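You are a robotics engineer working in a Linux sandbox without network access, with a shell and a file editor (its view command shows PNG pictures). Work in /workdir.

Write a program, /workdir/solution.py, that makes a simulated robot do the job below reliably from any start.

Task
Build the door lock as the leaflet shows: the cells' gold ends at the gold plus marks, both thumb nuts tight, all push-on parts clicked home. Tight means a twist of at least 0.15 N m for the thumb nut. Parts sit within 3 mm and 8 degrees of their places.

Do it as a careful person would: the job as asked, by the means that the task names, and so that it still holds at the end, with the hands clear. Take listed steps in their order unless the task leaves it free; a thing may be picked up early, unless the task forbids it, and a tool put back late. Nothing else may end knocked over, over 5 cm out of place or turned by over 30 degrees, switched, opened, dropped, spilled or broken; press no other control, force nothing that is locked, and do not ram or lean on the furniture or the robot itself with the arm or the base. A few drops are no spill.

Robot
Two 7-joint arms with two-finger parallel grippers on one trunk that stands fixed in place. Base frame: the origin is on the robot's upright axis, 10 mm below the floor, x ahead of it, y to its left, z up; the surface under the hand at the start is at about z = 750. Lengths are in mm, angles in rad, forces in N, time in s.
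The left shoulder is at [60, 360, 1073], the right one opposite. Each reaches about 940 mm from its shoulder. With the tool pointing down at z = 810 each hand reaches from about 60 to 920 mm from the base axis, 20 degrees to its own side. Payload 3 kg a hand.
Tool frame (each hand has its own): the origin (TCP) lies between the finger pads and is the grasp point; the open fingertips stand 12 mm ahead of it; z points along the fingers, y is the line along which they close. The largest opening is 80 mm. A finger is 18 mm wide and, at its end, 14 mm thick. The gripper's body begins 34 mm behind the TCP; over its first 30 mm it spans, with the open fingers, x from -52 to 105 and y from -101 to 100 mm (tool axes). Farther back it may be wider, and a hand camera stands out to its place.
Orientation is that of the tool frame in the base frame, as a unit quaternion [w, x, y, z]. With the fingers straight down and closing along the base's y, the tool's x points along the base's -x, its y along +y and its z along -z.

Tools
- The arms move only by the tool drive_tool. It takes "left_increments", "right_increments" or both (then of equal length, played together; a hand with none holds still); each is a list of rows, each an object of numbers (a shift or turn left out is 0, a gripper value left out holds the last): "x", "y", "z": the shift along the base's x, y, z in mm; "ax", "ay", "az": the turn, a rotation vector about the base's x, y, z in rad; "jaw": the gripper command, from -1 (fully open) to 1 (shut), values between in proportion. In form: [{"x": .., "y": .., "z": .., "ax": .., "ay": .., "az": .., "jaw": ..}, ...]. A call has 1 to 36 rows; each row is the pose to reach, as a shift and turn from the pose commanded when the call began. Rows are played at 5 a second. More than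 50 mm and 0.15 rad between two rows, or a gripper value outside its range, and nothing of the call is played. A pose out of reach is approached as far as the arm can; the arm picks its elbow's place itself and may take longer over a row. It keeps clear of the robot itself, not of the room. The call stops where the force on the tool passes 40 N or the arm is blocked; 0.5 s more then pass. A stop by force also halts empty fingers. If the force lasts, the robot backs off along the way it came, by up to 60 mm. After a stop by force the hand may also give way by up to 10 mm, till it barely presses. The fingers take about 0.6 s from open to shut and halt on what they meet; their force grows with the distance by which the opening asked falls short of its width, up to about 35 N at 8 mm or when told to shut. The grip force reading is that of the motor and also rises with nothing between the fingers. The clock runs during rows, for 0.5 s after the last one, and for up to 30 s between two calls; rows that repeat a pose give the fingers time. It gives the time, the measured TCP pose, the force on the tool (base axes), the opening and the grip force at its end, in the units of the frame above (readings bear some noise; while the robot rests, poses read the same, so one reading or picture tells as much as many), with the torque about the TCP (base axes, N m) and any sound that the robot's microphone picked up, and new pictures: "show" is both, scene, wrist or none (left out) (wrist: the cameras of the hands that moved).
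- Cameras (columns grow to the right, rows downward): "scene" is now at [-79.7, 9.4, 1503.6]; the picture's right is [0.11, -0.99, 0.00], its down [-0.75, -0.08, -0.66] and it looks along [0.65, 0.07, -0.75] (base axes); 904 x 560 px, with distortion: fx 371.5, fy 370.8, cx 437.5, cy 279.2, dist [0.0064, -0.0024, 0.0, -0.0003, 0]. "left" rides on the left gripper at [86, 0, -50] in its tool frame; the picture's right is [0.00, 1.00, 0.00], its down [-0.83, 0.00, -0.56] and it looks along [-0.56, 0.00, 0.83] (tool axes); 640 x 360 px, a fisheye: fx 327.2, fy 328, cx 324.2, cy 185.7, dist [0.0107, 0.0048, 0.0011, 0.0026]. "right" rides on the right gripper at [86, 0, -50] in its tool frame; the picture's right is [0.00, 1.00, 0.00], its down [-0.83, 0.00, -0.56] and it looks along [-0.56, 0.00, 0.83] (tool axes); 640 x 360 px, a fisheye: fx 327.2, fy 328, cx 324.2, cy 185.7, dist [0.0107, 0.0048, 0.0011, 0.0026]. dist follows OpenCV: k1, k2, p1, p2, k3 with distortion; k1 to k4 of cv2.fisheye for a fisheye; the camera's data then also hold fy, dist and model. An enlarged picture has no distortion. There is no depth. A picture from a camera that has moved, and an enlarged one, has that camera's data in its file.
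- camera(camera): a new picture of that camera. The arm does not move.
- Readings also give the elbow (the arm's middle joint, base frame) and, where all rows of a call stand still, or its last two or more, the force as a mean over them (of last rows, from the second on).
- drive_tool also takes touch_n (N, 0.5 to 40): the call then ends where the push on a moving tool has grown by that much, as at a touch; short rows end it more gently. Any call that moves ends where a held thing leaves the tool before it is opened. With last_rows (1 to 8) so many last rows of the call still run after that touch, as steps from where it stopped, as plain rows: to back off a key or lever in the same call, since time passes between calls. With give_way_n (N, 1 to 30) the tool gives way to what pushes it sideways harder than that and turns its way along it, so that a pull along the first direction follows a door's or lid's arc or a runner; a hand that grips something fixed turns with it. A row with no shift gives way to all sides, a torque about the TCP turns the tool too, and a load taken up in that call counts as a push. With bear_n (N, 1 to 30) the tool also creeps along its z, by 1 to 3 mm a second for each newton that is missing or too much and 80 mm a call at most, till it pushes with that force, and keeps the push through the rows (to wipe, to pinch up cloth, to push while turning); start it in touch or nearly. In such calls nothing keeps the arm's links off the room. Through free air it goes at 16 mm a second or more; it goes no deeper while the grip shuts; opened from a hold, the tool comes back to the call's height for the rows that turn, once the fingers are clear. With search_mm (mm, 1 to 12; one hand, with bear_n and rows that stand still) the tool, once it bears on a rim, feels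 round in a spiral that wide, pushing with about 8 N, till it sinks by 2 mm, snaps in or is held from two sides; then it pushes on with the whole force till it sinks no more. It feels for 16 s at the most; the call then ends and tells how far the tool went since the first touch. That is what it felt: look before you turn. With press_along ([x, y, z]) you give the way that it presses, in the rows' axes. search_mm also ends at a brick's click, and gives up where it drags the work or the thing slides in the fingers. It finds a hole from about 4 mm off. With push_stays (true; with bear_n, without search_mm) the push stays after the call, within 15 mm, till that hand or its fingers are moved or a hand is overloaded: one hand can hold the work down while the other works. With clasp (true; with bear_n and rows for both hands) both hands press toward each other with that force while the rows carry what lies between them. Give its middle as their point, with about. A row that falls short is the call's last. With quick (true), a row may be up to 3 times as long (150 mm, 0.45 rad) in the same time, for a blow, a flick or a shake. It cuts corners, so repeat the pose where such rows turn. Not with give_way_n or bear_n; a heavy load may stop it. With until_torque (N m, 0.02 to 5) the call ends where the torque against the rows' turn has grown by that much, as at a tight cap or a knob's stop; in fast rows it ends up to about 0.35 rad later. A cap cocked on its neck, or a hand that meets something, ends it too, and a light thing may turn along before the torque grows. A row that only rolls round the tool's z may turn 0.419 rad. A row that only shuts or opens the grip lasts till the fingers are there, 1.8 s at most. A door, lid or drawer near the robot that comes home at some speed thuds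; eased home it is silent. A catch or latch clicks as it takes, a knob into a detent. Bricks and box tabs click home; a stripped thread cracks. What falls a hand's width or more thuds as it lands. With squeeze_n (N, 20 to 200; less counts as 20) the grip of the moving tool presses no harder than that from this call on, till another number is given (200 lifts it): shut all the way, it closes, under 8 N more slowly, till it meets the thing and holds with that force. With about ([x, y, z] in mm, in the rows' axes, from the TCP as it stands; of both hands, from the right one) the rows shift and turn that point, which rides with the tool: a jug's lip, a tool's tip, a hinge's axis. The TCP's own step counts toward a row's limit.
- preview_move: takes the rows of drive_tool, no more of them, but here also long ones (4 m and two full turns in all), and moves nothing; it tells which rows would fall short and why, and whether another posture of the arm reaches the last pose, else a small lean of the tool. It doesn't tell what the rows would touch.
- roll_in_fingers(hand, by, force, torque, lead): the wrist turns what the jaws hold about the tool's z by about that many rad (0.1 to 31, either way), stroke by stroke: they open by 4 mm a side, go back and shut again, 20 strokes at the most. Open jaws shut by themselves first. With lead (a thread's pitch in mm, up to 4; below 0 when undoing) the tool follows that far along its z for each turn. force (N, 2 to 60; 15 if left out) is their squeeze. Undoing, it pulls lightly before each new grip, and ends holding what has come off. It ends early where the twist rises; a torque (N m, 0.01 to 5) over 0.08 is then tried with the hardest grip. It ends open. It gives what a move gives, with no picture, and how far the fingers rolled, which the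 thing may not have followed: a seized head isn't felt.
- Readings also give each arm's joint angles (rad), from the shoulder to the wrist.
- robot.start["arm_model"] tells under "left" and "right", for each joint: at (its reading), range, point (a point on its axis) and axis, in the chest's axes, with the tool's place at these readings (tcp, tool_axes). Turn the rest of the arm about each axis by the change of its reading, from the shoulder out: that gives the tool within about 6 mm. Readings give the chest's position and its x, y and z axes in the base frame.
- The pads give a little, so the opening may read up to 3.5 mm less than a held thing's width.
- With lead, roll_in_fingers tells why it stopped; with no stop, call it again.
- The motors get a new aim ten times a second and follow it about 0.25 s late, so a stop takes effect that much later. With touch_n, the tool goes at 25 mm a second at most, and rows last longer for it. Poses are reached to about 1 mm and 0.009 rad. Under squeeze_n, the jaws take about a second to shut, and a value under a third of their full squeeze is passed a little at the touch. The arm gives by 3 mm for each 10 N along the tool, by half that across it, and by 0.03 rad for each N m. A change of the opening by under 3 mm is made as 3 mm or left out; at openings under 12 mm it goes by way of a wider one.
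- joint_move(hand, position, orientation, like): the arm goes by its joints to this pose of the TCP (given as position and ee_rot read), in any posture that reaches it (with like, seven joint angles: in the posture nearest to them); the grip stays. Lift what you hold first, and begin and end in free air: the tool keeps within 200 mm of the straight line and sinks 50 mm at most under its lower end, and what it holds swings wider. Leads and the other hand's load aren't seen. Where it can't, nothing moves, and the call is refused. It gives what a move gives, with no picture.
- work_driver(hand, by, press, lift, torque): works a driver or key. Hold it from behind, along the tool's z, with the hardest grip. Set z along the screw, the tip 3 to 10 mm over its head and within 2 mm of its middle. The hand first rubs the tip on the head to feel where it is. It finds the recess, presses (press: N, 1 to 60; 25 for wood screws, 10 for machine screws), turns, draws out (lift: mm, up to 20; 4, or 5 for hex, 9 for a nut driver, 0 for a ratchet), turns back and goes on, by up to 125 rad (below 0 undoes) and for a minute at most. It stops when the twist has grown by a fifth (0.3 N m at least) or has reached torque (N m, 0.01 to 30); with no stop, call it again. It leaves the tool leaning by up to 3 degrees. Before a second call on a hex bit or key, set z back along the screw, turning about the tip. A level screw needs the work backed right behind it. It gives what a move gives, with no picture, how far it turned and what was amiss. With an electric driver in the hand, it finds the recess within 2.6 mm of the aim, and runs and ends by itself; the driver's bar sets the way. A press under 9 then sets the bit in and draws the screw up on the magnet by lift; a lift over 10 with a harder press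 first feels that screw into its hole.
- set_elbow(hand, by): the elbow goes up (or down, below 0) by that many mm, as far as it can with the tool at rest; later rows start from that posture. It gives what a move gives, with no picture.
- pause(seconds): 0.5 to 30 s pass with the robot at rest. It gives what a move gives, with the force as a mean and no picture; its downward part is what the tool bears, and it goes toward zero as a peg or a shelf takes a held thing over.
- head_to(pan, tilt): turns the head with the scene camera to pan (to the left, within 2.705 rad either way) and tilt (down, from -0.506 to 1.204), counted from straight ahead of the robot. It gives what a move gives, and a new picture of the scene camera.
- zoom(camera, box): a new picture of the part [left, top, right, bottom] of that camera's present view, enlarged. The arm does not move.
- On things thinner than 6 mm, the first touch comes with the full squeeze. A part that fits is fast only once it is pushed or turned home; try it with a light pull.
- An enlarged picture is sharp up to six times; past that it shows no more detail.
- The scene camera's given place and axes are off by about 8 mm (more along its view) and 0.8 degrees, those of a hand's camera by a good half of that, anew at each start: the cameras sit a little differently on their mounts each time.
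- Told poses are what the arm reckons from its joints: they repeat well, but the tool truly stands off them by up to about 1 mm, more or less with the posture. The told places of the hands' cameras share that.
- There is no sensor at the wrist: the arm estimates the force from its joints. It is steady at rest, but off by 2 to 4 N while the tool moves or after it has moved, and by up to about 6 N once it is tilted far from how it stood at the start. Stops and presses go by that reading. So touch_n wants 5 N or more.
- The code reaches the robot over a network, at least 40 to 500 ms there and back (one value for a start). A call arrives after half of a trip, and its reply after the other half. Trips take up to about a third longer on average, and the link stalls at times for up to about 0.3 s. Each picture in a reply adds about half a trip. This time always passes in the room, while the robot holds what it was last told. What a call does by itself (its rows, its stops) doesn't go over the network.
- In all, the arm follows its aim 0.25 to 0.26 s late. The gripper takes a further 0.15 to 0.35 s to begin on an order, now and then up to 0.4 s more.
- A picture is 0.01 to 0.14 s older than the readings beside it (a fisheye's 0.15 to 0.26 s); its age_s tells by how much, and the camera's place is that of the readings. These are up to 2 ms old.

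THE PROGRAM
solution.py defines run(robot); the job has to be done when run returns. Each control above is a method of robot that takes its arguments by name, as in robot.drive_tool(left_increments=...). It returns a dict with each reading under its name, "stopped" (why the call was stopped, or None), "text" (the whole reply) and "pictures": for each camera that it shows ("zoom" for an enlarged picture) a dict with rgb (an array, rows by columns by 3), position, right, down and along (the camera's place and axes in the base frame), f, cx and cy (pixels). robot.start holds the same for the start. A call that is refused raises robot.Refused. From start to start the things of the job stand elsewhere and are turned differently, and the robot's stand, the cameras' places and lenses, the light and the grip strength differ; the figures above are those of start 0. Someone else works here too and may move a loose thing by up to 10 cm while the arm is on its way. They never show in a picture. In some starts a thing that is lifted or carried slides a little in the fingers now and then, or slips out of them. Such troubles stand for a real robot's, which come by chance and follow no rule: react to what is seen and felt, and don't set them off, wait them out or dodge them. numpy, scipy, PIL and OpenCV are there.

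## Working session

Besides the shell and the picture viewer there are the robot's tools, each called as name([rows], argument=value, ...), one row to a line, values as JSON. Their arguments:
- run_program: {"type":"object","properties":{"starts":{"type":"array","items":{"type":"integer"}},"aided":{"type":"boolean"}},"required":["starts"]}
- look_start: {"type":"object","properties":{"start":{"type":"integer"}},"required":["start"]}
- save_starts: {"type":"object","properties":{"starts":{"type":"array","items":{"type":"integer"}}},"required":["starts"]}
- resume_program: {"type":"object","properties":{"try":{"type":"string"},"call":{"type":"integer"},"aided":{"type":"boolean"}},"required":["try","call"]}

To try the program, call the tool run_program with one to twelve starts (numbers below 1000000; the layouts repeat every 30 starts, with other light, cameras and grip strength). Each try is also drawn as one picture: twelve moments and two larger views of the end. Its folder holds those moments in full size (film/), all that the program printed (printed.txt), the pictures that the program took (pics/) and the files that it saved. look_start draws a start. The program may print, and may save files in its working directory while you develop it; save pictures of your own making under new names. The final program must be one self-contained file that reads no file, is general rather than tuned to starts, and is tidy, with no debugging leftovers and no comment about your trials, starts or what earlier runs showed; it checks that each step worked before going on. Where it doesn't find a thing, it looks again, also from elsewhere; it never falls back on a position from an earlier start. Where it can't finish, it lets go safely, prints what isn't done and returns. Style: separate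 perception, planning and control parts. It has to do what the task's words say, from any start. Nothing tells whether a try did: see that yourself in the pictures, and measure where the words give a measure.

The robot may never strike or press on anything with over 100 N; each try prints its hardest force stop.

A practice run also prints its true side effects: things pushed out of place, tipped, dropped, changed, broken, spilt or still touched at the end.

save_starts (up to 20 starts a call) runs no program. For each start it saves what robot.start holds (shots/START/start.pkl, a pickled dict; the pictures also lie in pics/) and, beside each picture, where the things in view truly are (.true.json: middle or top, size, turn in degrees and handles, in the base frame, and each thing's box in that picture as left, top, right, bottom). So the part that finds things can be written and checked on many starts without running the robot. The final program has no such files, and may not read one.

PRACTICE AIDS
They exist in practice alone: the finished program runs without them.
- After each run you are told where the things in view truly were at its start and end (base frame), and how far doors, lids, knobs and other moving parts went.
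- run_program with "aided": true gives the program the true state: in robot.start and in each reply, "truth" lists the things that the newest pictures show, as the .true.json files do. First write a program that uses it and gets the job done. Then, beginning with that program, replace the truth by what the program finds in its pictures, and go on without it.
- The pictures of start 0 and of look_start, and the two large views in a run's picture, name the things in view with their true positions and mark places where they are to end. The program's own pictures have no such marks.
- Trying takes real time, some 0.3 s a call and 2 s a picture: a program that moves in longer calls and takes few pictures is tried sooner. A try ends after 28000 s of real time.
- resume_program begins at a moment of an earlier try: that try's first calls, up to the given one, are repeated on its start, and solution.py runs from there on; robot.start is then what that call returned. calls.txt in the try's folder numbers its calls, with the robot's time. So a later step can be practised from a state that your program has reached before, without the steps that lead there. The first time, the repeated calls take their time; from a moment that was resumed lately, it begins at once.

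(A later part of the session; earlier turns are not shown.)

```bash
cd /workdir && cat src/p_job.py
```

```text
# =====================================================================================
# Job
# =====================================================================================

@dataclass
class Load:
    """A part in an arm's fingers."""
    arm: Arm
    part: Part
    hold: np.ndarray        # the part's pose in the tool's frame
    width: float

    @property
    def body(self):
        return self.part.body.at(self.arm.pose @ self.hold)

    @property
    def is_held(self):
        return self.arm.width > 0.6 * self.width

    def tool_for(self, goal):
        return goal @ inverse(self.hold)


class Job:
    ATTEMPTS = 7
    FIRM_PUSH = 33.0
    STROKE, TIGHT_TWIST = 4.2, 0.17
    HEAD_AIMS = ((0, 0.8), (0.15, 0.76), (-0.15, 0.84))

    def __init__(self, robot):
        self.rig, self.scene = Rig(robot), Scene()
        self.head = Head(self.rig)
        self.arms = {arm.reach: arm for arm in (Arm(self.rig, "left"), Arm(self.rig, "right"))}
        self.load = None
        self.snapped = set()
        self.surveys = 0

    @property
    def planner(self):
        return Planner(self.scene, list(self.arms))

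    def run(self):
        undone = ["the whole job"]
        if self.persist("finding the case", self.get_ready):
            undone = [seat.kind.name for seat in self.scene.seats]
            for seat in self.scene.seats:
                if not self.persist(f"fitting the {seat.kind.name}", partial(self.install, seat)):
                    break
                undone.pop(0)
        self.persist("clearing the hands", self.withdraw, looking=False)
        print("Not done: " + ", ".join(undone) if undone else "The door lock is built.")

    def persist(self, name, step, looking=True):
        """Tries a step until it works, with free hands and a new look at the table after each setback."""
        for attempt in range(self.ATTEMPTS):
            try:
                if attempt and looking and self.scene.seats:
                    self.survey()
                step()
                return True
            except Setback as setback:
                print(f"Setback in {name}: {setback}")
        return False

    # Looking

    def survey(self):
        self.withdraw()
        view = self.head.look(*self.HEAD_AIMS[self.surveys % len(self.HEAD_AIMS)])
        self.surveys += 1
        if not self.scene.take_in(view):
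            raise Setback("the case is not in sight")
        return view

    def get_ready(self):
        """Finds the case, learns from it the parts' size and how the cameras sit, and then finds the parts."""
        scene, overview = self.scene, self.survey()
        seen = scene.lock.body
        (first, views), (second, more_views) = (self.calibrate(arm, overview, seen) for arm in self.arms.values())
        if norm(first.position - second.position) > 5 or abs(first.scale - second.scale) > 0.015:
            raise Setback("the hands' cameras disagree about the case")
        case = Body(seen.shape, nudged(first.pose, offset(first.pose, second.pose) / 2), (first.scale + second.scale) / 2)
        self.head.camera.mount_error = fit_head_mount(overview, seen, case)
        scene.level, scene.scale = case.position[2], case.scale
        scene.seats = leaflet_seats(plus_ends(views + more_views, case))
        scene.take_in(View(overview.picture, self.head.camera))
        scene.lock.body = case

    def calibrate(self, arm, overview, seen):
        """Calibrates a hand's camera on its fingers and the case. Returns the case and the views of it."""
        views = []
        for height in (220, 120):
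            strain, tool = self.planner.viewpoint(arm.reach, seen.position, height)
            if strain < np.inf:
                self.travel(arm, tool, 80)
                views.append(arm.look(seen.corners, 5))
        on_case = [lock_on(view, seen, 40) for view in views]
        pads = [apply(arm.pose, list(product((-9, 9), (38 * side, 58 * side), (-6, 12)))) for side in (-1, 1)]
        on_fingers = [lock_on(View(arm.look(pad, 25).picture, arm.camera), arm.fingers, 14) for pad in pads]
        if not views or not all(on_case + on_fingers):
            raise Setback(f"the {arm.name} camera does not make out the case and the fingers")
        arm.camera.mount_error, case = fit_mount(on_fingers, arm.fingers, on_case, seen)
        views = [View(view.picture, arm.camera, view.blockers) for view in views]
        arm.camera.white *= grey_of(views[-1], case) / grey_of(overview, seen)
        return case, views

    def look_at(self, arm, part, margin=10):
        others = [other.body for other in [self.scene.lock] + self.scene.loose if other is not part]
        near = [body for body in others if norm(body.middle - part.body.middle) < body.radius + part.body.radius + 40]
        return arm.look(part.body.corners, margin).behind(*near)

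    def find_part(self, arm, part):
        """Makes sure that the part is about where it was seen, and notes where exactly. Returns the view."""
        view = self.look_at(arm, part, 35)
        seen = spot(view, part.kind, [part.body], 12)
        if seen.support < 0.45 or seen.merit < 1.0:
            raise Setback(f"the {part.kind.name} is not where it was")
        part.body = seen.body
        return view

    def find_lock(self, arm, point, *blockers):
        """Notes where exactly the lock is, by its edges round the point."""
        lock = self.scene.lock.body
        edges = lock.to_world(lock.shape.edges[:, :3])
        view = arm.look(edges[np.linalg.norm((edges - point)[:, :2], axis=1) < 85]).behind(*blockers)
        frame = pose(point)
        guesses = [lock.at(nudged(frame, np.r_[0, 0, 0, Z * yaw]) @ inverse(frame) @ lock.pose) for yaw in np.arange(-5, 6) * 0.02]
        best = search_level(view, guesses, 10)[0][1]
        body, share = max((fit_body([view], guess, (1.5, 1.5, 0.7, 0.003, 0.003, 0.015), frame) for guess in (lock, best)),
                          key=lambda fit: fit[1])
        if share < 0.5:
            raise Setback("the case is not where it was")
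        self.scene.lock.body = body.at(flat_pose(*body.position, yaw_of(body.pose)))
        self.scene.lock.body.pose[:3, 3] += point - self.scene.lock.body.to_world(body.to_own(point))

    def tell_ends(self, part):
        """Looks at a lying part from the side to tell its foot from its top."""
        headings = yaw_of(part.body.pose) + np.array([-1.2, -1.6, -1.9, 1.2, 1.6, 1.9])
        (strain, tool), reach = min(((self.planner.viewpoint(reach, part.body.middle, 70, headings), reach)
                                     for reach in self.arms), key=lambda option: option[0][0])
        if strain < np.inf:
            self.travel(self.arms[reach], tool, 60)
            view = self.find_part(self.arms[reach], part)
            part.body = foot_first(view, part.body)

    # Moving

    def travel(self, arm, tool, opening=None):
        """Takes the empty hand to a pose, by a way above all things, after the other one has made room."""
        for other in self.arms.values():
            if other is not arm:
                self.park(other)
        track = self.planner.route(arm.reach, arm.aim, tool, HOVER, 35)
        arm.glide(track[0], *track, tool, opening=opening, step=46)

    def park(self, arm):
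        if norm(offset(arm.aim, arm.rest)) > 5:
            track = self.planner.route(arm.reach, arm.aim, arm.rest, HOVER + 20, 35)
            arm.glide(track[0], *track, step=46)
            arm.settle()

    def withdraw(self):
        """Puts down what is held and takes both hands away."""
        if self.load and self.load.is_held:
            self.put_aside()
        self.load = self.scene.held = None
        for arm in self.arms.values():
            self.park(arm)

    def take(self, move):
        """Grips the move's part. Returns False if it lies so differently that the move has to be planned anew."""
        arm, part, grip = self.arms[move.reach], move.part, move.grip
        planned = part.body.pose
        self.travel(arm, shifted(planned @ grip.pose, Z * HOVER), grip.width + 2 * TAKING_GAP)
        above = self.find_part(arm, part)
        turned = offset(planned, part.body.pose)[5]
        if part.kind.teeth:
            part.body = part.body.at(part.body.pose @ flat_pose(0, 0, 0, wrap(turned, part.kind.repeat) - turned))
        elif abs(turned) > 0.25 or not arm.reach.allows(part.body.pose @ grip.pose):
            return False
        arm.glide(shifted(part.body.pose @ grip.pose, Z * 32), opening=grip.width + TAKING_GAP, step=12)
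        arm.glide(part.body.pose @ grip.pose, step=5, touch_n=10)
        part.body, _ = fit_body([above, self.look_at(arm, part)], part.body, (2, 2, 2, 0.002, 0.002, 0.03))
        if norm(offset(arm.aim, part.body.pose @ grip.pose)[:3]) > 1.0:
            arm.glide(part.body.pose @ grip.pose, step=2, touch_n=10)
        width = arm.shut()
        hold = inverse(arm.pose) @ part.body.pose
        hold[1, 3] -= (hold @ grip.pose)[1, 3]
        if not -4 < width - grip.width < 1.5:
            arm.open(grip.width + TAKING_GAP)
            raise Setback(f"the fingers did not close on the {part.kind.name} as they should")
        self.load, self.scene.held = Load(arm, part, hold, width), part
        self.see_load()
        return True

    def see_load(self):
        """Notes how the load sits in the fingers: as before, slid down, or else. Returns the support for that."""
        load, before = self.load, self.load.body
        if not load.is_held:
            raise Setback(f"the {load.part.kind.name} slipped out of the fingers")
        view, pads = load.arm.look(before.corners, 15), load.arm.pose @ pose(Z * 7)
        fits = [fit_body([view], before, spreads, pads) for spreads in
                ((0.6, 0.4, 0.2, 0.01, 0.015, 0.02), (0.6, 0.4, 3, 0.01, 0.03, 0.02), (3, 0.4, 3, 0.02, 0.12, 0.05))]
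        body, share = fits[np.argmax([share - 0.04 * k for k, (_, share) in enumerate(fits)])]
        load.hold = inverse(load.arm.pose) @ body.pose
        return share

    def carry(self, goal, least_height):
        """Carries the load, low over the table, to above the goal."""
        arm, body = self.load.arm, self.load.part.body.at(self.load.hold)
        end = shifted(self.load.tool_for(goal), Z * least_height)
        track = self.planner.route(arm.reach, arm.aim, end, 10 + 0.2 * body.radius, 16, [body.lattice()])
        arm.glide(track[0], *track, step=21)

    def release(self):
        arm, self.load, self.scene.held = self.load.arm, None, None
        arm.open(arm.width + LEAVING_GAP + 1)
        arm.rise(HOVER)

    def set_down(self, goal):
        load = self.load
        self.carry(goal, 20)
        self.see_load()
        gap = 4 + 0.05 * load.part.body.radius
        load.arm.glide(shifted(load.tool_for(goal), Z * gap), step=5, touch_n=8)
        load.arm.lower(gap + 3)
        part, body = load.part, load.body
        if part.kind.upright and tilt_of(body.pose) > np.pi / 4:
            part.kind, body = part.kind.upright, Body(part.kind.upright.shape, pose(body.middle), body.scale)
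        part.body = body.at(flat_pose(*body.position[:2], self.scene.level, yaw_of(body.pose)))
        self.release()

    def put_aside(self):
        load = self.load
        goal = self.planner.aside(load.arm.reach, load.part, load.body, Grip(inverse(load.hold), load.width))
        if goal is None:
            raise Setback(f"there is no place for the {load.part.kind.name}")
        self.set_down(goal)

    def carry_out(self, move):
        if self.take(move):
            self.insert(move) if move.seat else self.set_down(move.goal)

    # Building

    def install(self, seat):
        if move := self.planner.lock_move():
            self.carry_out(move)
        parts = sorted(self.scene.parts_for(seat), key=lambda part: -part.merit)
        for _ in range(6):
            if seat in self.scene.filled:
                return self.secure(seat)
            if not parts:
                raise Setback(f"no {seat.kind.name} is in sight")
            if parts[0].kind.upright:
                self.tell_ends(parts[0])
            move = self.planner.next_move(parts[0], seat)
            if move is None:
                break
            self.carry_out(move)
        raise Setback(f"no way was found to bring the {seat.kind.name} to its seat")

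    def insert(self, move):
        """Sets the load into its seat, pressing it in where it resists."""
        arm, seat, load, scene = self.load.arm, move.seat, self.load, self.scene
        turned = flat_pose(0, 0, 0, offset(seat.pose_in(scene.lock.body), move.goal)[5])
        entry, snaps = seat.entry * scene.scale, self.rig.snaps
        self.carry(move.goal, entry + 12)
        for _ in range(3):
            if self.see_load() < 0.6 or tilt_of(load.hold @ move.grip.pose) > 0.15:
                raise Setback(f"the {seat.kind.name} slid in the fingers")
            self.find_lock(arm, move.goal[:3, 3], load.body)
            home = load.tool_for(seat.pose_in(scene.lock.body) @ turned)
            above = shifted(home, Z * (arm.aim[2, 3] - home[2, 3]))
            arm.glide(above, above, shifted(home, Z * (entry + 3)), step=10)
            if self.sink(arm, seat, home, snaps):
                break
            arm.glide(shifted(arm.pose, Z * (entry + 10 + home[2, 3] - arm.pose[2, 3])), step=8)
        else:
            raise Setback(f"the {seat.kind.name} does not go into its seat")
        if self.rig.snaps > snaps:
            self.snapped.add(seat)
        scene.loose.remove(load.part)
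        scene.fill(seat, offset(scene.lock.body.pose, seat.pose_in(scene.lock.body) @ turned)[5])
        self.release()

    def sink(self, arm, seat, home, snaps):
        """Lowers the load toward its home. Returns whether it went in far enough to be let go."""
        def height():
            return arm.pose[2, 3] - home[2, 3]

        arm.lower(height() + 3)
        if seat.fit == SNAP and not seat.short:
            if height() < 5:
                arm.press(self.FIRM_PUSH)
            return self.rig.snaps > snaps or height() < 2
        enough = {LOOSE: 2.5, SNAP: seat.short + 0.7, TIGHT: seat.short + 2.5, THREAD: 7 * self.scene.scale}[seat.fit]
        for force in (9, 16):
            if height() > enough:
                arm.press(force)
                arm.lower(height() + 3)
        return height() <= enough

    def secure(self, seat):
        if seat.fit == THREAD:
            self.tighten(seat)
        elif seat.fit != LOOSE and seat not in self.snapped:
            self.push_home(seat)
        self.inspect(seat)

    def visit(self, seat, opening):
        """Brings a hand above the seat, if none is there, and finds the lock. Returns the arm."""
        top = self.scene.seated(seat).to_world(Z * seat.kind.shape.corners[:, 2].max())
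        arm = min(self.arms.values(), key=lambda arm: norm(arm.aim[:3, 3] - top))
        if norm(arm.aim[:3, 3] - top) > 2 * HOVER:
            reach, tool = self.planner.pose_over(top)
            arm = self.arms[reach]
            self.travel(arm, shifted(tool, Z * HOVER), opening)
        self.find_lock(arm, top)
        return arm

    def push_home(self, seat):
        """Pushes a seated part down with the shut fingers, and feels whether it is level with its seat."""
        arm, snaps = self.visit(seat, 40), self.rig.snaps
        top = self.scene.seated(seat).to_world(Z * seat.kind.shape.corners[:, 2].max())
        home = tool_pose(top + Z * FINGERTIP, heading_of(arm.aim))
        arm.shut()
        arm.glide(shifted(home, Z * (seat.entry + 3)), step=12)
        arm.lower(seat.entry + 6)
        arm.press(self.FIRM_PUSH)
        height = arm.pose[2, 3] - home[2, 3]
        arm.rise(15, step=10)
        arm.glide(shifted(home, Z * 45), opening=40, step=15)
        if self.rig.snaps > snaps:
            self.snapped.add(seat)
        elif seat.fit == SNAP:
            raise Setback(f"the {seat.kind.name} did not click")
        elif height > 1.8:
            raise Setback(f"the {seat.kind.name} stands {height:.1f} mm too high")

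    def inspect(self, seat):
        arm = self.visit(seat, 40)
        expected = self.scene.seated(seat)
        view = arm.look(expected.corners, 15).behind(*self.scene.neighbours(seat))
        body, share = fit_body([view], expected, (1.5, 1.5, 0.3, 0.04, 0.04, 0.04))
        miss = offset(expected.pose, body.pose)
        if Part(seat.kind, body, share, colour_match(view, seat.kind, body)).merit < 0.8:
            raise Setback(f"the {seat.kind.name} does not show in its seat")
        if norm(miss[:3]) > 2.8 or norm(miss[3:5]) > 0.12:
            raise Setback(f"the {seat.kind.name} sits askew")

    def tighten(self, seat):
        """Runs the nut down till the hardest grip slips on it, and has the wrist prove the twist."""
        arm, scale = self.visit(seat, 40), self.scene.scale
        nut = self.scene.seated(seat)
        nut, levels = nut.at(shifted(nut.pose, Z * 3)), []
        opening, grip = NUT.width * scale + 10, Z * (NUT.tips * scale + FINGERTIP)
        arm.roll(self.STROKE / 2 - arm.reach.coordinates(arm.aim)[3])
        arm.glide(arm.reach.twisted(nut.position + grip, self.STROKE / 2), opening=opening, step=10)
        while True:
            self.find_lock(arm, nut.position, nut)
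            home = self.scene.seated(seat)
            nut = home.at(shifted(home.pose, Z * (nut.position - home.position)))
            nut, _ = fit_body([arm.look(nut.corners, 20)], nut, (0.3, 0.3, 1 if levels else 3, 0.005, 0.005, 0.001))
            levels.append(nut.position[2] - home.position[2])
            arm.glide(arm.reach.twisted(nut.position + grip, self.STROKE / 2))
            if len(levels) > 2 and levels[-3] - levels[-1] < 0.4 or len(levels) > 20:
                break
            arm.shut()
            arm.roll(-self.STROKE, -PITCH * self.STROKE / FULL_TURN * (levels[-1] > 0.5))
            arm.open(opening)
            arm.roll(self.STROKE)
        tight = levels[-1] < 1.2 and arm.twist(self.TIGHT_TWIST)
        arm.rise(HOVER)
        if not tight:
            raise Setback("the thumb nut is not tight")


def run(robot):
    Job(robot).run()
```

```bash
cd /workdir && cat src/a_head.py src/b_shape.py src/c_parts.py
```

```text
"""Builds the door lock of the leaflet with two arms.

Geometry    poses as 4x4 matrices
Models      the parts as solids, and their seats in the case
Perception  finds the parts in pictures by their colours and by fitting the models' edges
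Planning    kinematics, clearances, and the choice of hands, grips and places
Control     guarded arm and finger moves
Job         the leaflet's steps, each checked before the next

Lengths are in mm, angles in rad, forces in N.
"""
from dataclasses import dataclass, field, replace
from functools import cached_property, lru_cache, partial
from itertools import groupby, islice, product

import cv2
import numpy as np
from scipy.ndimage import gaussian_filter1d
from scipy.spatial.transform import Rotation

# =====================================================================================
# Geometry
# =====================================================================================

X, Y, Z = np.eye(3)
DOWN = np.diag([-1.0, 1.0, -1.0])


def turn(vector):
    return Rotation.from_rotvec(vector).as_matrix()


def turn_vector(matrix):
    return Rotation.from_matrix(matrix[:3, :3]).as_rotvec()


def pose(position=(0, 0, 0), rotation=None):
    matrix = np.eye(4)
    matrix[:3, 3] = position
    if rotation is not None:
        matrix[:3, :3] = rotation
    return matrix


def flat_pose(x, y, z, yaw=0.0):
    return pose((x, y, z), turn(Z * yaw))


def inverse(matrix):
    return pose(-matrix[:3, :3].T @ matrix[:3, 3], matrix[:3, :3].T)


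def apply(matrix, points):
    return np.asarray(points, float) @ matrix[:3, :3].T + matrix[:3, 3]


def shifted(matrix, vector):
    return pose(matrix[:3, 3] + vector, matrix[:3, :3])


def nudged(matrix, change):
    """The pose shifted by change[:3] and turned by change[3:6], both in its own axes."""
    return matrix @ pose(change[:3], turn(change[3:6]))


def offset(start, end):
    """The change for which nudged(start, change) is end."""
    step = inverse(start) @ end
    return np.r_[step[:3, 3], turn_vector(step)]


def yaw_of(matrix):
    return np.arctan2(matrix[1, 0] - matrix[0, 1], matrix[0, 0] + matrix[1, 1])


def tilt_of(matrix):
    return np.arccos(np.clip(matrix[2, 2], -1, 1))


def direction(yaw):
    return np.array([np.cos(yaw), np.sin(yaw), 0.0])


def tool_pose(position, heading, lean=(0, 0, 0)):
    """The tool pointing down, its camera looking toward heading, then leant by a level rotation vector."""
    return pose(position, turn(lean) @ turn(Z * heading) @ DOWN)


def heading_of(tool):
    return yaw_of(tool[:3, :3] @ DOWN)


def lean_of(tool):
    return turn_vector(tool[:3, :3] @ DOWN @ turn(-Z * heading_of(tool)))


def wrap(angle, period=2 * np.pi):
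    return (angle + period / 2) % period - period / 2


def unit(vectors):
    return vectors / (np.linalg.norm(vectors, axis=-1, keepdims=True) + 1e-12)


def norm(vector):
    return float(np.linalg.norm(vector))


# =====================================================================================
# Models
# =====================================================================================

FAR = 15.0      # a gap beyond which its size is of no interest


class Shape:
    """A thing as solids that block the view, and as points along the edges that show in pictures.

    An edge point has a place on the core of its rounding, a tangent, the normals of the two faces
    that meet there, and the rounding's radius.
    """

    def __init__(self, spacing=1.5):
        self.spacing = spacing
        self.rows = []
        self.boxes = []             # low corner, high corner and rounding
        self.rods = []              # x, y, radius, bottom, top and rounding
        self.frame = np.eye(4)      # where the solids' axes lie

    @cached_property
    def edges(self):
        return np.vstack(self.rows)

    @cached_property
    def corners(self):
        """The corners of the box round all solids."""
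        ends = [box[:2] for box in self.boxes] + [((x - r, y - r, z0), (x + r, y + r, z1)) for x, y, r, z0, z1, _ in self.rods]
        return apply(self.frame, list(product(*zip(np.min(ends, axis=(0, 1)), np.max(ends, axis=(0, 1))))))

    def placed(self, frame):
        """A copy of the shape, moved to frame."""
        shape = Shape(self.spacing)
        shape.boxes, shape.rods, shape.frame = self.boxes, self.rods, frame @ self.frame
        directions = [self.edges[:, i:i + 3] @ frame[:3, :3].T for i in (3, 6, 9)]
        shape.rows = [np.hstack([apply(frame, self.edges[:, :3]), *directions, self.edges[:, 12:]])]
        return shape

    def _fractions(self, length):
        count = int(length / self.spacing + 0.37) + 1
        return (np.arange(count)[:, None] + 0.5) / count

    def _add(self, points, tangents, first, second, rounding):
        columns = np.broadcast_arrays(points, tangents, first, second)
        self.rows.append(np.hstack(columns + (np.full((len(points), 1), rounding),)))

    def line(self, start, end, first=Z, second=Z, rounding=0.0):
        start, end = np.array(start, float), np.array(end, float)
        points = start + self._fractions(norm(end - start)) * (end - start)
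        self._add(points, unit(end - start), first, second, rounding)
        return self

    def circle(self, x, y, z, radius, face=Z, side=0, rounding=0.0):
        """A round mark (side 0), an outer rim (side 1) or the rim of a hole (side -1)."""
        angle = 2 * np.pi * self._fractions(2 * np.pi * radius)
        outward = np.cos(angle) * X + np.sin(angle) * Y
        core = (x, y, z) + outward * (radius - side * rounding) - face * rounding
        self._add(core, np.cross(Z, outward), face, side * outward if side else face, rounding)
        return self

    def band(self, z, radius):
        """A mark round the side of a rod on the axis."""
        angle = 2 * np.pi * self._fractions(2 * np.pi * radius)
        outward = np.cos(angle) * X + np.sin(angle) * Y
        self._add(outward * radius + Z * z, np.cross(Z, outward), outward, outward, 0.0)
        return self

    def mark(self, x0, x1, y0, y1, z):
        corners = [(x0, y0, z), (x1, y0, z), (x1, y1, z), (x0, y1, z)]
        for start, end in zip(corners, corners[1:] + corners[:1]):
            self.line(start, end)
        return self

    def box(self, x0, x1, y0, y1, z0, z1, rounding=0.0, show="top sides"):
        self.boxes.append((np.array((x0, y0, z0)), np.array((x1, y1, z1)), rounding))
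        r = rounding
        corners = [(x0 + r, y0 + r), (x1 - r, y0 + r), (x1 - r, y1 - r), (x0 + r, y1 - r)]
        normals = [-Y, X, Y, -X]
        for i, (corner, normal) in enumerate(zip(corners, normals)):
            following = corners[(i + 1) % 4]
            if "top" in show:
                self.line((*corner, z1 - r), (*following, z1 - r), Z, normal, r)
            if "foot" in show:
                self.line((*corner, z0 + r), (*following, z0 + r), -Z, normal, r)
            if "seam" in show:
                self.line((*corner, z0) + r * normal, (*following, z0) + r * normal, normal, normal)
            if "sides" in show:
                self.line((*corner, z0 + r), (*corner, z1 - r), normal, normals[i - 1], r)
        return self

    def rod(self, x, y, radius, z0, z1, rounding=0.0, show="top sides", solid=True):
        if solid:
            self.rods.append((x, y, radius, z0, z1, rounding))
        if "top" in show:
            self.circle(x, y, z1, radius, Z, 1, rounding)
        if "foot" in show:
            self.circle(x, y, z0, radius, -Z, 1, rounding)
        if "sides" in show:
            for way in (1, -1):
                ends = [(x, y, z0 + rounding), (x, y, z1 - rounding)][::way]
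                self.line(*ends, 0 * Z, 0 * Z, radius)
        return self

    def gear(self, count, root, tip, root_width, tip_width, height):
        self.rod(0, 0, root, 0, height, show="")
        for k in range(count):
            rotation = turn(Z * 2 * np.pi * k / count)
            outline = [(root, -root_width / 2), (tip, -tip_width / 2), (tip, tip_width / 2), (root, root_width / 2)]
            corners = [rotation @ (x, y, height) for x, y in outline]
            normals = [unit(np.cross(b - a, Z)) for a, b in zip(corners, corners[1:])]
            for a, b, normal in zip(corners, corners[1:], normals):
                self.line(a, b, Z, normal)
            for i in (1, 2):
                self.line(corners[i] - Z * height, corners[i], normals[i - 1], normals[i])
            self.line(corners[1] - Z * height, corners[2] - Z * height, -Z, normals[1])
        return self

    def outline(self, eye):
        """Where the edges lie as seen from eye, and which of them face it."""
        core, tangent, first, second = (self.edges[:, i:i + 3] for i in (0, 3, 6, 9))
        rounding = self.edges[:, 12:]
        distance = np.linalg.norm(eye - core, axis=1, keepdims=True)
        sight = (eye - core) / distance
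        across = unit(np.cross(tangent, sight))
        between = first + second
        across[np.sum(across * between, axis=1) < 0] *= -1
        facing = np.sum(first * sight, axis=1) > 0, np.sum(second * sight, axis=1) > 0
        flank = ~first.any(axis=1)
        crease = facing[0] & facing[1]
        outward = np.where(crease[:, None], unit(between), unit(across + sight * rounding / distance))
        seen = (facing[0] | facing[1] | flank) & ~(crease & (rounding[:, 0] > 1.5))
        return core + outward * rounding, tangent, seen

    def hides(self, points, eye, margin=-0.25):
        """Which of the points lie behind the solids, these grown by margin."""
        points, eye = apply(inverse(self.frame), points), apply(inverse(self.frame), eye)
        hidden = np.zeros(len(points), bool)
        ray = eye - points
        ray[np.abs(ray) < 1e-6] = 1e-6
        near = 0.6 / np.linalg.norm(ray, axis=1)
        for low, high, rounding in self.boxes:
            grown = margin - 0.3 * rounding
            low, high = (low - grown - points) / ray, (high + grown - points) / ray
            enter, leave = np.minimum(low, high).max(axis=1), np.maximum(low, high).min(axis=1)
            hidden |= (leave > np.maximum(enter, near)) & (enter < 1)
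        square = np.sum(ray[:, :2] ** 2, axis=1)
        for x, y, radius, z0, z1, rounding in self.rods:
            start, grown = points[:, :2] - (x, y), margin - 0.3 * rounding
            middle = -np.sum(start * ray[:, :2], axis=1) / square
            half = middle ** 2 - (np.sum(start ** 2, axis=1) - (radius + grown) ** 2) / square
            half = np.sqrt(np.maximum(half, 0))
            low, high = (z0 - grown - points[:, 2]) / ray[:, 2], (z1 + grown - points[:, 2]) / ray[:, 2]
            enter = np.maximum(middle - half, np.minimum(low, high))
            leave = np.minimum(middle + half, np.maximum(low, high))
            hidden |= (leave > np.maximum(enter, near)) & (enter < 1)
        return hidden

    def distance(self, points):
        """How far the nearest of the points is from the solids, up to FAR; below 0 inside."""
        near = np.all((points > self.corners.min(axis=0) - FAR) & (points < self.corners.max(axis=0) + FAR), axis=1)
        if not near.any():
            return FAR
        points = apply(inverse(self.frame), points[near])
        gaps = [np.maximum(low - points, points - high) for low, high, _ in self.boxes]
        for x, y, radius, z0, z1, _ in self.rods:
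            along = np.maximum(z0 - points[:, 2], points[:, 2] - z1)
            gaps.append(np.c_[np.hypot(points[:, 0] - x, points[:, 1] - y) - radius, along])
        return min(FAR, *(np.min(np.linalg.norm(np.maximum(gap, 0), axis=1) + np.minimum(gap.max(axis=1), 0))
                          for gap in gaps))


class Group(Shape):
    """Several shapes as one."""

    def __init__(self, members):
        super().__init__()
        corners = np.vstack([member.corners for member in members])
        self.members, self.rows = members, [member.edges for member in members]
        self.boxes = [(corners.min(axis=0), corners.max(axis=0), 0.0)]

    def hides(self, points, eye, margin=-0.25):
        return np.any([member.hides(points, eye, margin) for member in self.members], axis=0)

    def distance(self, points):
        return min(member.distance(points) for member in self.members)


@dataclass(eq=False)
class Body:
    """A shape at a pose, at the size that it has here."""
    shape: Shape
    pose: np.ndarray
    scale: float = 1.0

    def to_world(self, points):
        return apply(self.pose, np.asarray(points, float) * self.scale)

    def to_own(self, points):
        return apply(inverse(self.pose), points) / self.scale

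    def at(self, new_pose):
        return Body(self.shape, new_pose, self.scale)

    @property
    def position(self):
        return self.pose[:3, 3]

    @property
    def corners(self):
        return self.to_world(self.shape.corners)

    @property
    def middle(self):
        return self.corners.mean(axis=0)

    @property
    def radius(self):
        return norm(self.corners[0] - self.middle)

    def lattice(self):
        """Points that fill the box round the body."""
        low, high = self.shape.corners.min(axis=0), self.shape.corners.max(axis=0)
        return self.to_world(list(product(*(np.linspace(a, b, int((b - a) / 18) + 2) for a, b in zip(low, high)))))

    def distance(self, points):
        return self.shape.distance(self.to_own(points)) * self.scale


# The lock at its nominal size; all its parts share one scale, which is measured. A part's origin is
# under its middle. In the case, x points to the cells' end and y to the deadbolt's side.

FLOOR, RIM, COVER_TOP = 4.2, 13.5, 28.2
STUDS, PITCH = ((-90, -43), (6, 8)), 0.8
CELL_ROWS, CELL_MIDDLE, MARK_OFFSET = (36, 54, 72, 90), -22, 18


def case_shape():
    shape = Shape(2.0).box(-104.9, 104.7, -57.4, 57.1, 0.2, FLOOR, 1.2, "foot")
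    walls = [(-104.9, 104.7, 54.7, 57.1), (-104.9, 104.7, -57.4, -55), (102.2, 104.7, -55, 55),
             (-104.9, -102.4, -55, 22.9), (-104.9, -102.4, 48.7, 55), (17.6, 23.5, -55, 55)]
    for wall in walls:
        shape.box(*wall, FLOOR, RIM, 0.4, "top")
    shape.mark(-102.4, 17.6, -55, 54.7, FLOOR)
    for k, x in enumerate(CELL_ROWS):
        plus, minus = CELL_MIDDLE + MARK_OFFSET * (-1) ** k, CELL_MIDDLE - MARK_OFFSET * (-1) ** k
        shape.mark(x - 6.5, x + 6.5, plus - 5.8, plus + 5.8, FLOOR).mark(x - 4.6, x + 4.6, minus - 1.25, minus + 1.25, FLOOR)
    ribs = [(-37.9, -18, -29.7, -27.8, 10.3), (-37.9, -18, -53.8, -51.8, 10.3), (-43.2, -41, -47.2, -33.9, 10.3),
            (64.1, 67, 24.2, 41.8, 9.6), (93.2, 96.1, 24.2, 41.8, 9.6),
            (70.3, 89.9, 20.1, 23, 9.6), (70.3, 89.9, 43.1, 46, 9.6),
            (25.7, 101.5, 4.1, 7, 15), (25.7, 101.5, -51, -48.8, 15)]
    ribs += [(x - 1.2, x + 1.2, -39.9, -4.1, 10.9) for x in range(27, 100, 18)]
    ribs += [(x - 1.6, x + 1.6, y - 1.6, y + 1.6, 19.4) for x, y in product((26.4, 99.6), (-53.3, 53.3))]
    for *outline, top in ribs:
        shape.box(*outline, FLOOR, top, 0.4, "top sides seam")
    for x, y in ((-92, 36), (-58, 36), (-58, -2), (-21.5, -2), (-3.55, -20.5)):
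        shape.rod(x, y, 2.5, FLOOR, 16.4, 1.2)
    for x in (-31, 7):
        shape.rod(x, 36, 4.2, FLOOR, 7.6).rod(x, 36, 2.5, 7.6, 14.6, 1.2)
    for x, y in STUDS:
        shape.rod(x, y, 4.9, FLOOR, 24.8).rod(x, y, 2.5, 24.8, 38.1, 1.2)
    for x, y, outer, inner in ((-64.1, -42.2, 8.5, 6.5), (41.9, 32.6, 12.8, 10.7)):
        shape.rod(x, y, outer, FLOOR, 8.6, 0.3, solid=False).circle(x, y, 8.6, inner, Z, -1, 0.3)
    return shape


WHOLE = "top sides foot"


def board_shape():
    shape = Shape(1.0).box(-25, 25, -14, 14, 0, 2, 0.3, "top foot").box(-7.5, 7.5, -7, 7, 2, 12.5, 0.6, WHOLE)
    shape.box(-22, -4, -13.1, -8.4, 2, 6.15, 0.4, WHOLE)
    for side in (-1, 1):
        shape.circle(19 * side, 0, 2, 3.15, Z, -1, 0.2)
        for x in 4.25 + 5 * np.arange(4):
            shape.mark(x - 1.07, x + 1.07, 10.5 * side - 1.8, 10.5 * side + 1.8, 2)
    return shape


def bolt_shape():
    shape = Shape(1.0).box(-40, 30, -11.5, 11.5, 0, 10.4, 0.4, WHOLE).box(-7.5, 7.5, -5.3, 5.3, 10.4, 19, 0.5)
    shape.line((-32.4, -11.5, 10.4), (-32.4, 11.5, 10.4))
    return shape.circle(-17, 0, 10.4, 3, Z, -1, 0.2).circle(17, 0, 10.4, 3, Z, -1, 0.2)


def gear_shape(count, root, root_width, hub):
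    return Shape(0.8).gear(count, root, root + 2.87, root_width, 1.5, 5.9).rod(0, 0, hub, 5.9, 19, 0.8)


def lying(radius, middle=0.0):
    """Lays a rod along x, with its top end ahead."""
    return pose((-middle, 0, radius), turn(Y * np.pi / 2))


def motor_shape():
    shape = Shape(1.0).box(-12.6, -9.05, -9.9, 9.9, 0.5, 15.5, 1.2, WHOLE).box(-12, 8.4, -9.9, 9.9, 0, 16, 4.2, WHOLE)
    shape.rows += Shape(0.8).rod(0, 0, 3.85, 13, 27.55).placed(lying(7.8)).rows
    return shape.box(8, 27, -2.6, 2.6, 5.2, 10.4, show="")


def cover_shape(half_length, handle_x, handle_y, handle_top):
    shape = Shape(1.5).box(-half_length, half_length, -57.5, 57.5, 0, 14.65, 0.4, WHOLE)
    return shape.box(handle_x - 18, handle_x + 18, handle_y - 6.5, handle_y + 6.5, 14.65, handle_top, 1.3, WHOLE)


def gear_cover_shape():
    shape = cover_shape(62.6, 5.85, -31.2, 25).mark(-8.3, 20, -35, -27.4, 25)
    for x, y, radius in ((-47.55, -43, 3.06), (48.5, 8, 3.06), (-15.45, -2, 6.17), (30.6, 36, 4.5)):
        shape.circle(x, y, 14.65, radius)
    return shape


def knurled_shape(radius, bottom, shoulder, top_radius, top):
    shape = Shape(0.8).rod(0, 0, radius, bottom, shoulder, 0, "sides foot").circle(0, 0, top, top_radius)
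    return shape.rod(0, 0, top_radius - 1, 0, top, show="")


def cell_shape():
    shape = Shape(1.0).rod(0, 0, 7.08, -24.45, 24.45, 0.8, WHOLE).circle(0, 0, -24.45, 4.8, -Z).band(9.6, 7.08)
    return shape.placed(lying(7.08))


SENSOR_RADIUS, SENSOR_LENGTH, SENSOR_CHAMFER = 6.0, 17.45, 1.15
ROUND, HALF_TURN, FULL_TURN = 0.0, np.pi, 2 * np.pi


def ring(radius, z, count=6):
    return [radius * direction(2 * np.pi * k / count) + Z * z for k in range(count)]


def grid(xs, ys, z):
    return list(product(xs, ys, [z]))


@dataclass(frozen=True, eq=False)
class Kind:
    name: str
    shape: Shape
    symmetry: float             # the turn after which it fits its seat again
    patches: dict               # places on its upper side, by their colour
    width: float                # between the fingers when they close along its y; 0 where they may not
    length: float               # the same along its x
    tips: float                 # height of the fingertips in the deepest of those grips
    holds: tuple = ((0, 0),)    # where those grips may be
    teeth: int = 0
    upright: "Kind" = None      # what a part that lies on its side becomes when stood up

    @property
    def repeat(self):
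        """The turn after which it looks the same again."""
        return FULL_TURN / self.teeth if self.teeth else self.symmetry


CASE = Kind("case", case_shape(), FULL_TURN,
            {"grey": grid((-80, -45, -10), (-15, 20), FLOOR), "black": grid(CELL_ROWS, (-28, -16), FLOOR)},
            width=9.8, length=9.8, tips=17, holds=STUDS[1:])
BOARD = Kind("circuit board", board_shape(), FULL_TURN,
             {"green": grid((-22, -13, 13, 22), (6,), 2) + grid((13, 22), (-6,), 2),
              "black": ring(4, 12.5), "white": grid((-18, -13), (-10.8,), 6.15)},
             width=14, length=15, tips=3.8, holds=((0, 0), (0, 2.5)))
BOLT = Kind("deadbolt", bolt_shape(), FULL_TURN,
            {"grey": grid((-26, 25), (-7, 0, 7), 10.4), "gold": grid((-36,), (-7, 0, 7), 10.4)},
            width=10.6, length=15, tips=12)
YELLOW_GEAR = Kind("yellow gear", gear_shape(16, 8.7, 2.9, 6.2).circle(0, 0, 19, 2.92, Z, -1), ROUND,
                   {"gold": ring(4.6, 19) + ring(7.5, 5.9)}, width=12.4, length=12.4, tips=8, teeth=16)
WHITE_GEAR = Kind("white gear", gear_shape(22, 12.9, 3.15, 6.7).circle(0, 0, 19, 2.92, Z, -1), ROUND,
                  {"white": ring(5, 19) + ring(10.5, 5.9)}, width=13.4, length=13.4, tips=8, teeth=22)
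BLACK_GEAR = Kind("black gear", gear_shape(32, 19.4, 3.45, 6.7).rod(0, 0, 5.5, 19, 26, 0.3).rod(0, 0, 3.9, 26, 36.65, 1.2),
                  ROUND, {"black": ring(10, 5.9) + ring(17, 5.9)}, width=13.4, length=13.4, tips=8, teeth=32)
SENSOR = Kind("sensor", Shape(0.8).rod(0, 0, SENSOR_RADIUS, 0, SENSOR_LENGTH, 1.5, WHOLE), ROUND,
              {"red": ring(3, SENSOR_LENGTH)}, width=12, length=12, tips=8.3)
LYING_SENSOR = Kind("lying sensor", SENSOR.shape.placed(lying(SENSOR_RADIUS, SENSOR_LENGTH / 2)), HALF_TURN,
                    {"red": grid((-5, 0, 5), (-1, 1), 12)}, width=12, length=SENSOR_LENGTH, tips=2, upright=SENSOR)
MOTOR = Kind("motor", motor_shape(), FULL_TURN,
             {"grey": grid((-5, 3), (-4, 4), 16), "red": grid((-11,), (-5, 0, 5), 15.3), "white": grid((19, 24), (0,), 11)},
             width=20, length=0, tips=7.2)
GEAR_COVER = Kind("gear cover", gear_cover_shape(), FULL_TURN,
                  {"black": grid((0, 25, 50), (-10, 20, 48), 14.65), "blue": grid((-3, 6, 15), (-31.2,), 25)},
                  width=13, length=36, tips=16.3, holds=((5.85, -31.2),))
NUT = Kind("thumb nut", knurled_shape(10.9, 3.4, 10.8, 10.32, 11.6).circle(0, 0, 11.6, 2.95), ROUND,
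           {"grey": ring(7, 11.6)}, width=21.8, length=21.8, tips=3)
BUTTON = Kind("button", Shape(0.8).rod(0, 0, 10.47, 3.3, 12.55, 1.2, WHOLE).rod(0, 0, 4, 0, 3.3, show=""), ROUND,
              {"green": ring(7, 12.55)}, width=21, length=21, tips=5)
KNOB = Kind("knob", knurled_shape(16.9, 1, 15, 15.7, 16.05), ROUND,
            {"gold": ring(12, 16.05) + ring(4, 16.05)}, width=33.8, length=33.8, tips=5)
RELAY = Kind("relay", Shape(0.8).box(-12.25, 12.25, -9.2, 9.2, 0, 17.4, 1.0, WHOLE), HALF_TURN,
             {"blue": grid((-9, 0, 9), (-6, 6), 17.4)}, width=18.4, length=24.5, tips=9.4)
BUZZER = Kind("buzzer", Shape(0.8).rod(0, 0, 9.9, 0, 15.9, 1.2, WHOLE).circle(0, 0, 15.9, 6.46), ROUND,
              {"black": ring(8.2, 15.9), "gold": ring(3.5, 15.9)}, width=19.8, length=19.8, tips=8.4)
CELL = Kind("cell", cell_shape(), FULL_TURN,
            {"green": grid((-19, -8, 3), (-1, 1), 14.2), "gold": grid((14, 20), (-1, 1), 14.2)},
            width=0, length=50, tips=8, holds=((0, 0), (0, -3.5), (0, 3.5)))
CELL_COVER = Kind("battery cover", cover_shape(41.85, 0, 0, 24), HALF_TURN,
                  {"black": grid((-30, 0, 30), (-45, -25, 25, 45), 14.65) + grid((-10, 0, 10), (0,), 24)},
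                  width=13, length=36, tips=16.3)
LYING = [LYING_SENSOR]

LOOSE, TIGHT, SNAP, THREAD = "loose", "tight", "snap", "thread"


@dataclass(frozen=True, eq=False)
class Seat:
    kind: Kind
    place: tuple        # x, y, z and yaw in the case
    entry: float        # how far above its place the part first meets the lock
    fit: str = LOOSE
    short: float = 0    # by how much the fingers that hold it have to stay short of its place

    def pose_in(self, lock):
        return lock.pose @ flat_pose(*np.multiply(self.place[:3], lock.scale), *self.place[3:])


def leaflet_seats(plus_ends):
    """The seats in the leaflet's order. plus_ends tells for each cell's row whether its plus mark is toward +y or -y."""
    return [Seat(BOARD, (-12, 36, 7.8), 7, LOOSE, 2), Seat(BOLT, (-75, 36, FLOOR), 12.5),
            Seat(YELLOW_GEAR, (-3.55, -20.5, FLOOR), 12.5, LOOSE, 2), Seat(WHITE_GEAR, (-21.5, -2, FLOOR), 12.5, LOOSE, 2),
            Seat(BLACK_GEAR, (-58, -2, FLOOR), 12.5, LOOSE, 2),
            Seat(SENSOR, (-64.1, -42.2, FLOOR), 5, SNAP, 2.5), Seat(MOTOR, (-28, -40.75, FLOOR), 6.5, SNAP, 3.5),
            Seat(GEAR_COVER, (-42.5, 0, 14.2), 16),
            *(Seat(NUT, (*stud, 29.9), 9, THREAD) for stud in STUDS),
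            Seat(BUTTON, (-12, 36, 25.3), 4, SNAP), Seat(KNOB, (-58, -2, 30.3), 11, SNAP),
            Seat(RELAY, (80.1, 33, FLOOR), 5.5, SNAP, 2.5), Seat(BUZZER, (41.9, 32.6, FLOOR), 4.5, SNAP, 2.5),
            *(Seat(CELL, (x, CELL_MIDDLE, FLOOR, end * np.pi / 2), 11, TIGHT, 4) for x, end in zip(CELL_ROWS, plus_ends)),
            Seat(CELL_COVER, (63, 0, 14), 7, SNAP)]


FINGERTIP = 12.0        # how far the fingertips stand ahead of the TCP


def fingers_shape(opening):
    """The fingers in the tool's frame, with those of their edges that the hand's camera sees well."""
    shape = Shape(0.7)
    for side in (-1, 1):
        def at(x, out, z):
            return x, side * (opening / 2 + out), z
        shape.box(-8.5, 8.5, *sorted(side * (opening / 2 + np.array([0, 13.9]))), -5, 9.5, show="")
        shape.box(-10, 10, *sorted(side * (opening / 2 + np.array([8, 27]))), -40, -8, show="")
        for out in (9.3, 14.2):
            shape.line(at(8.8, out, -4), at(8.8, out, 8), X, X)
        shape.line(at(8.8, 2, 9.85), at(8.8, 11, 9.85), X, X).line(at(-8.8, 1.5, -5.3), at(-8.8, 6, -5.3), X, X)
    return shape
```

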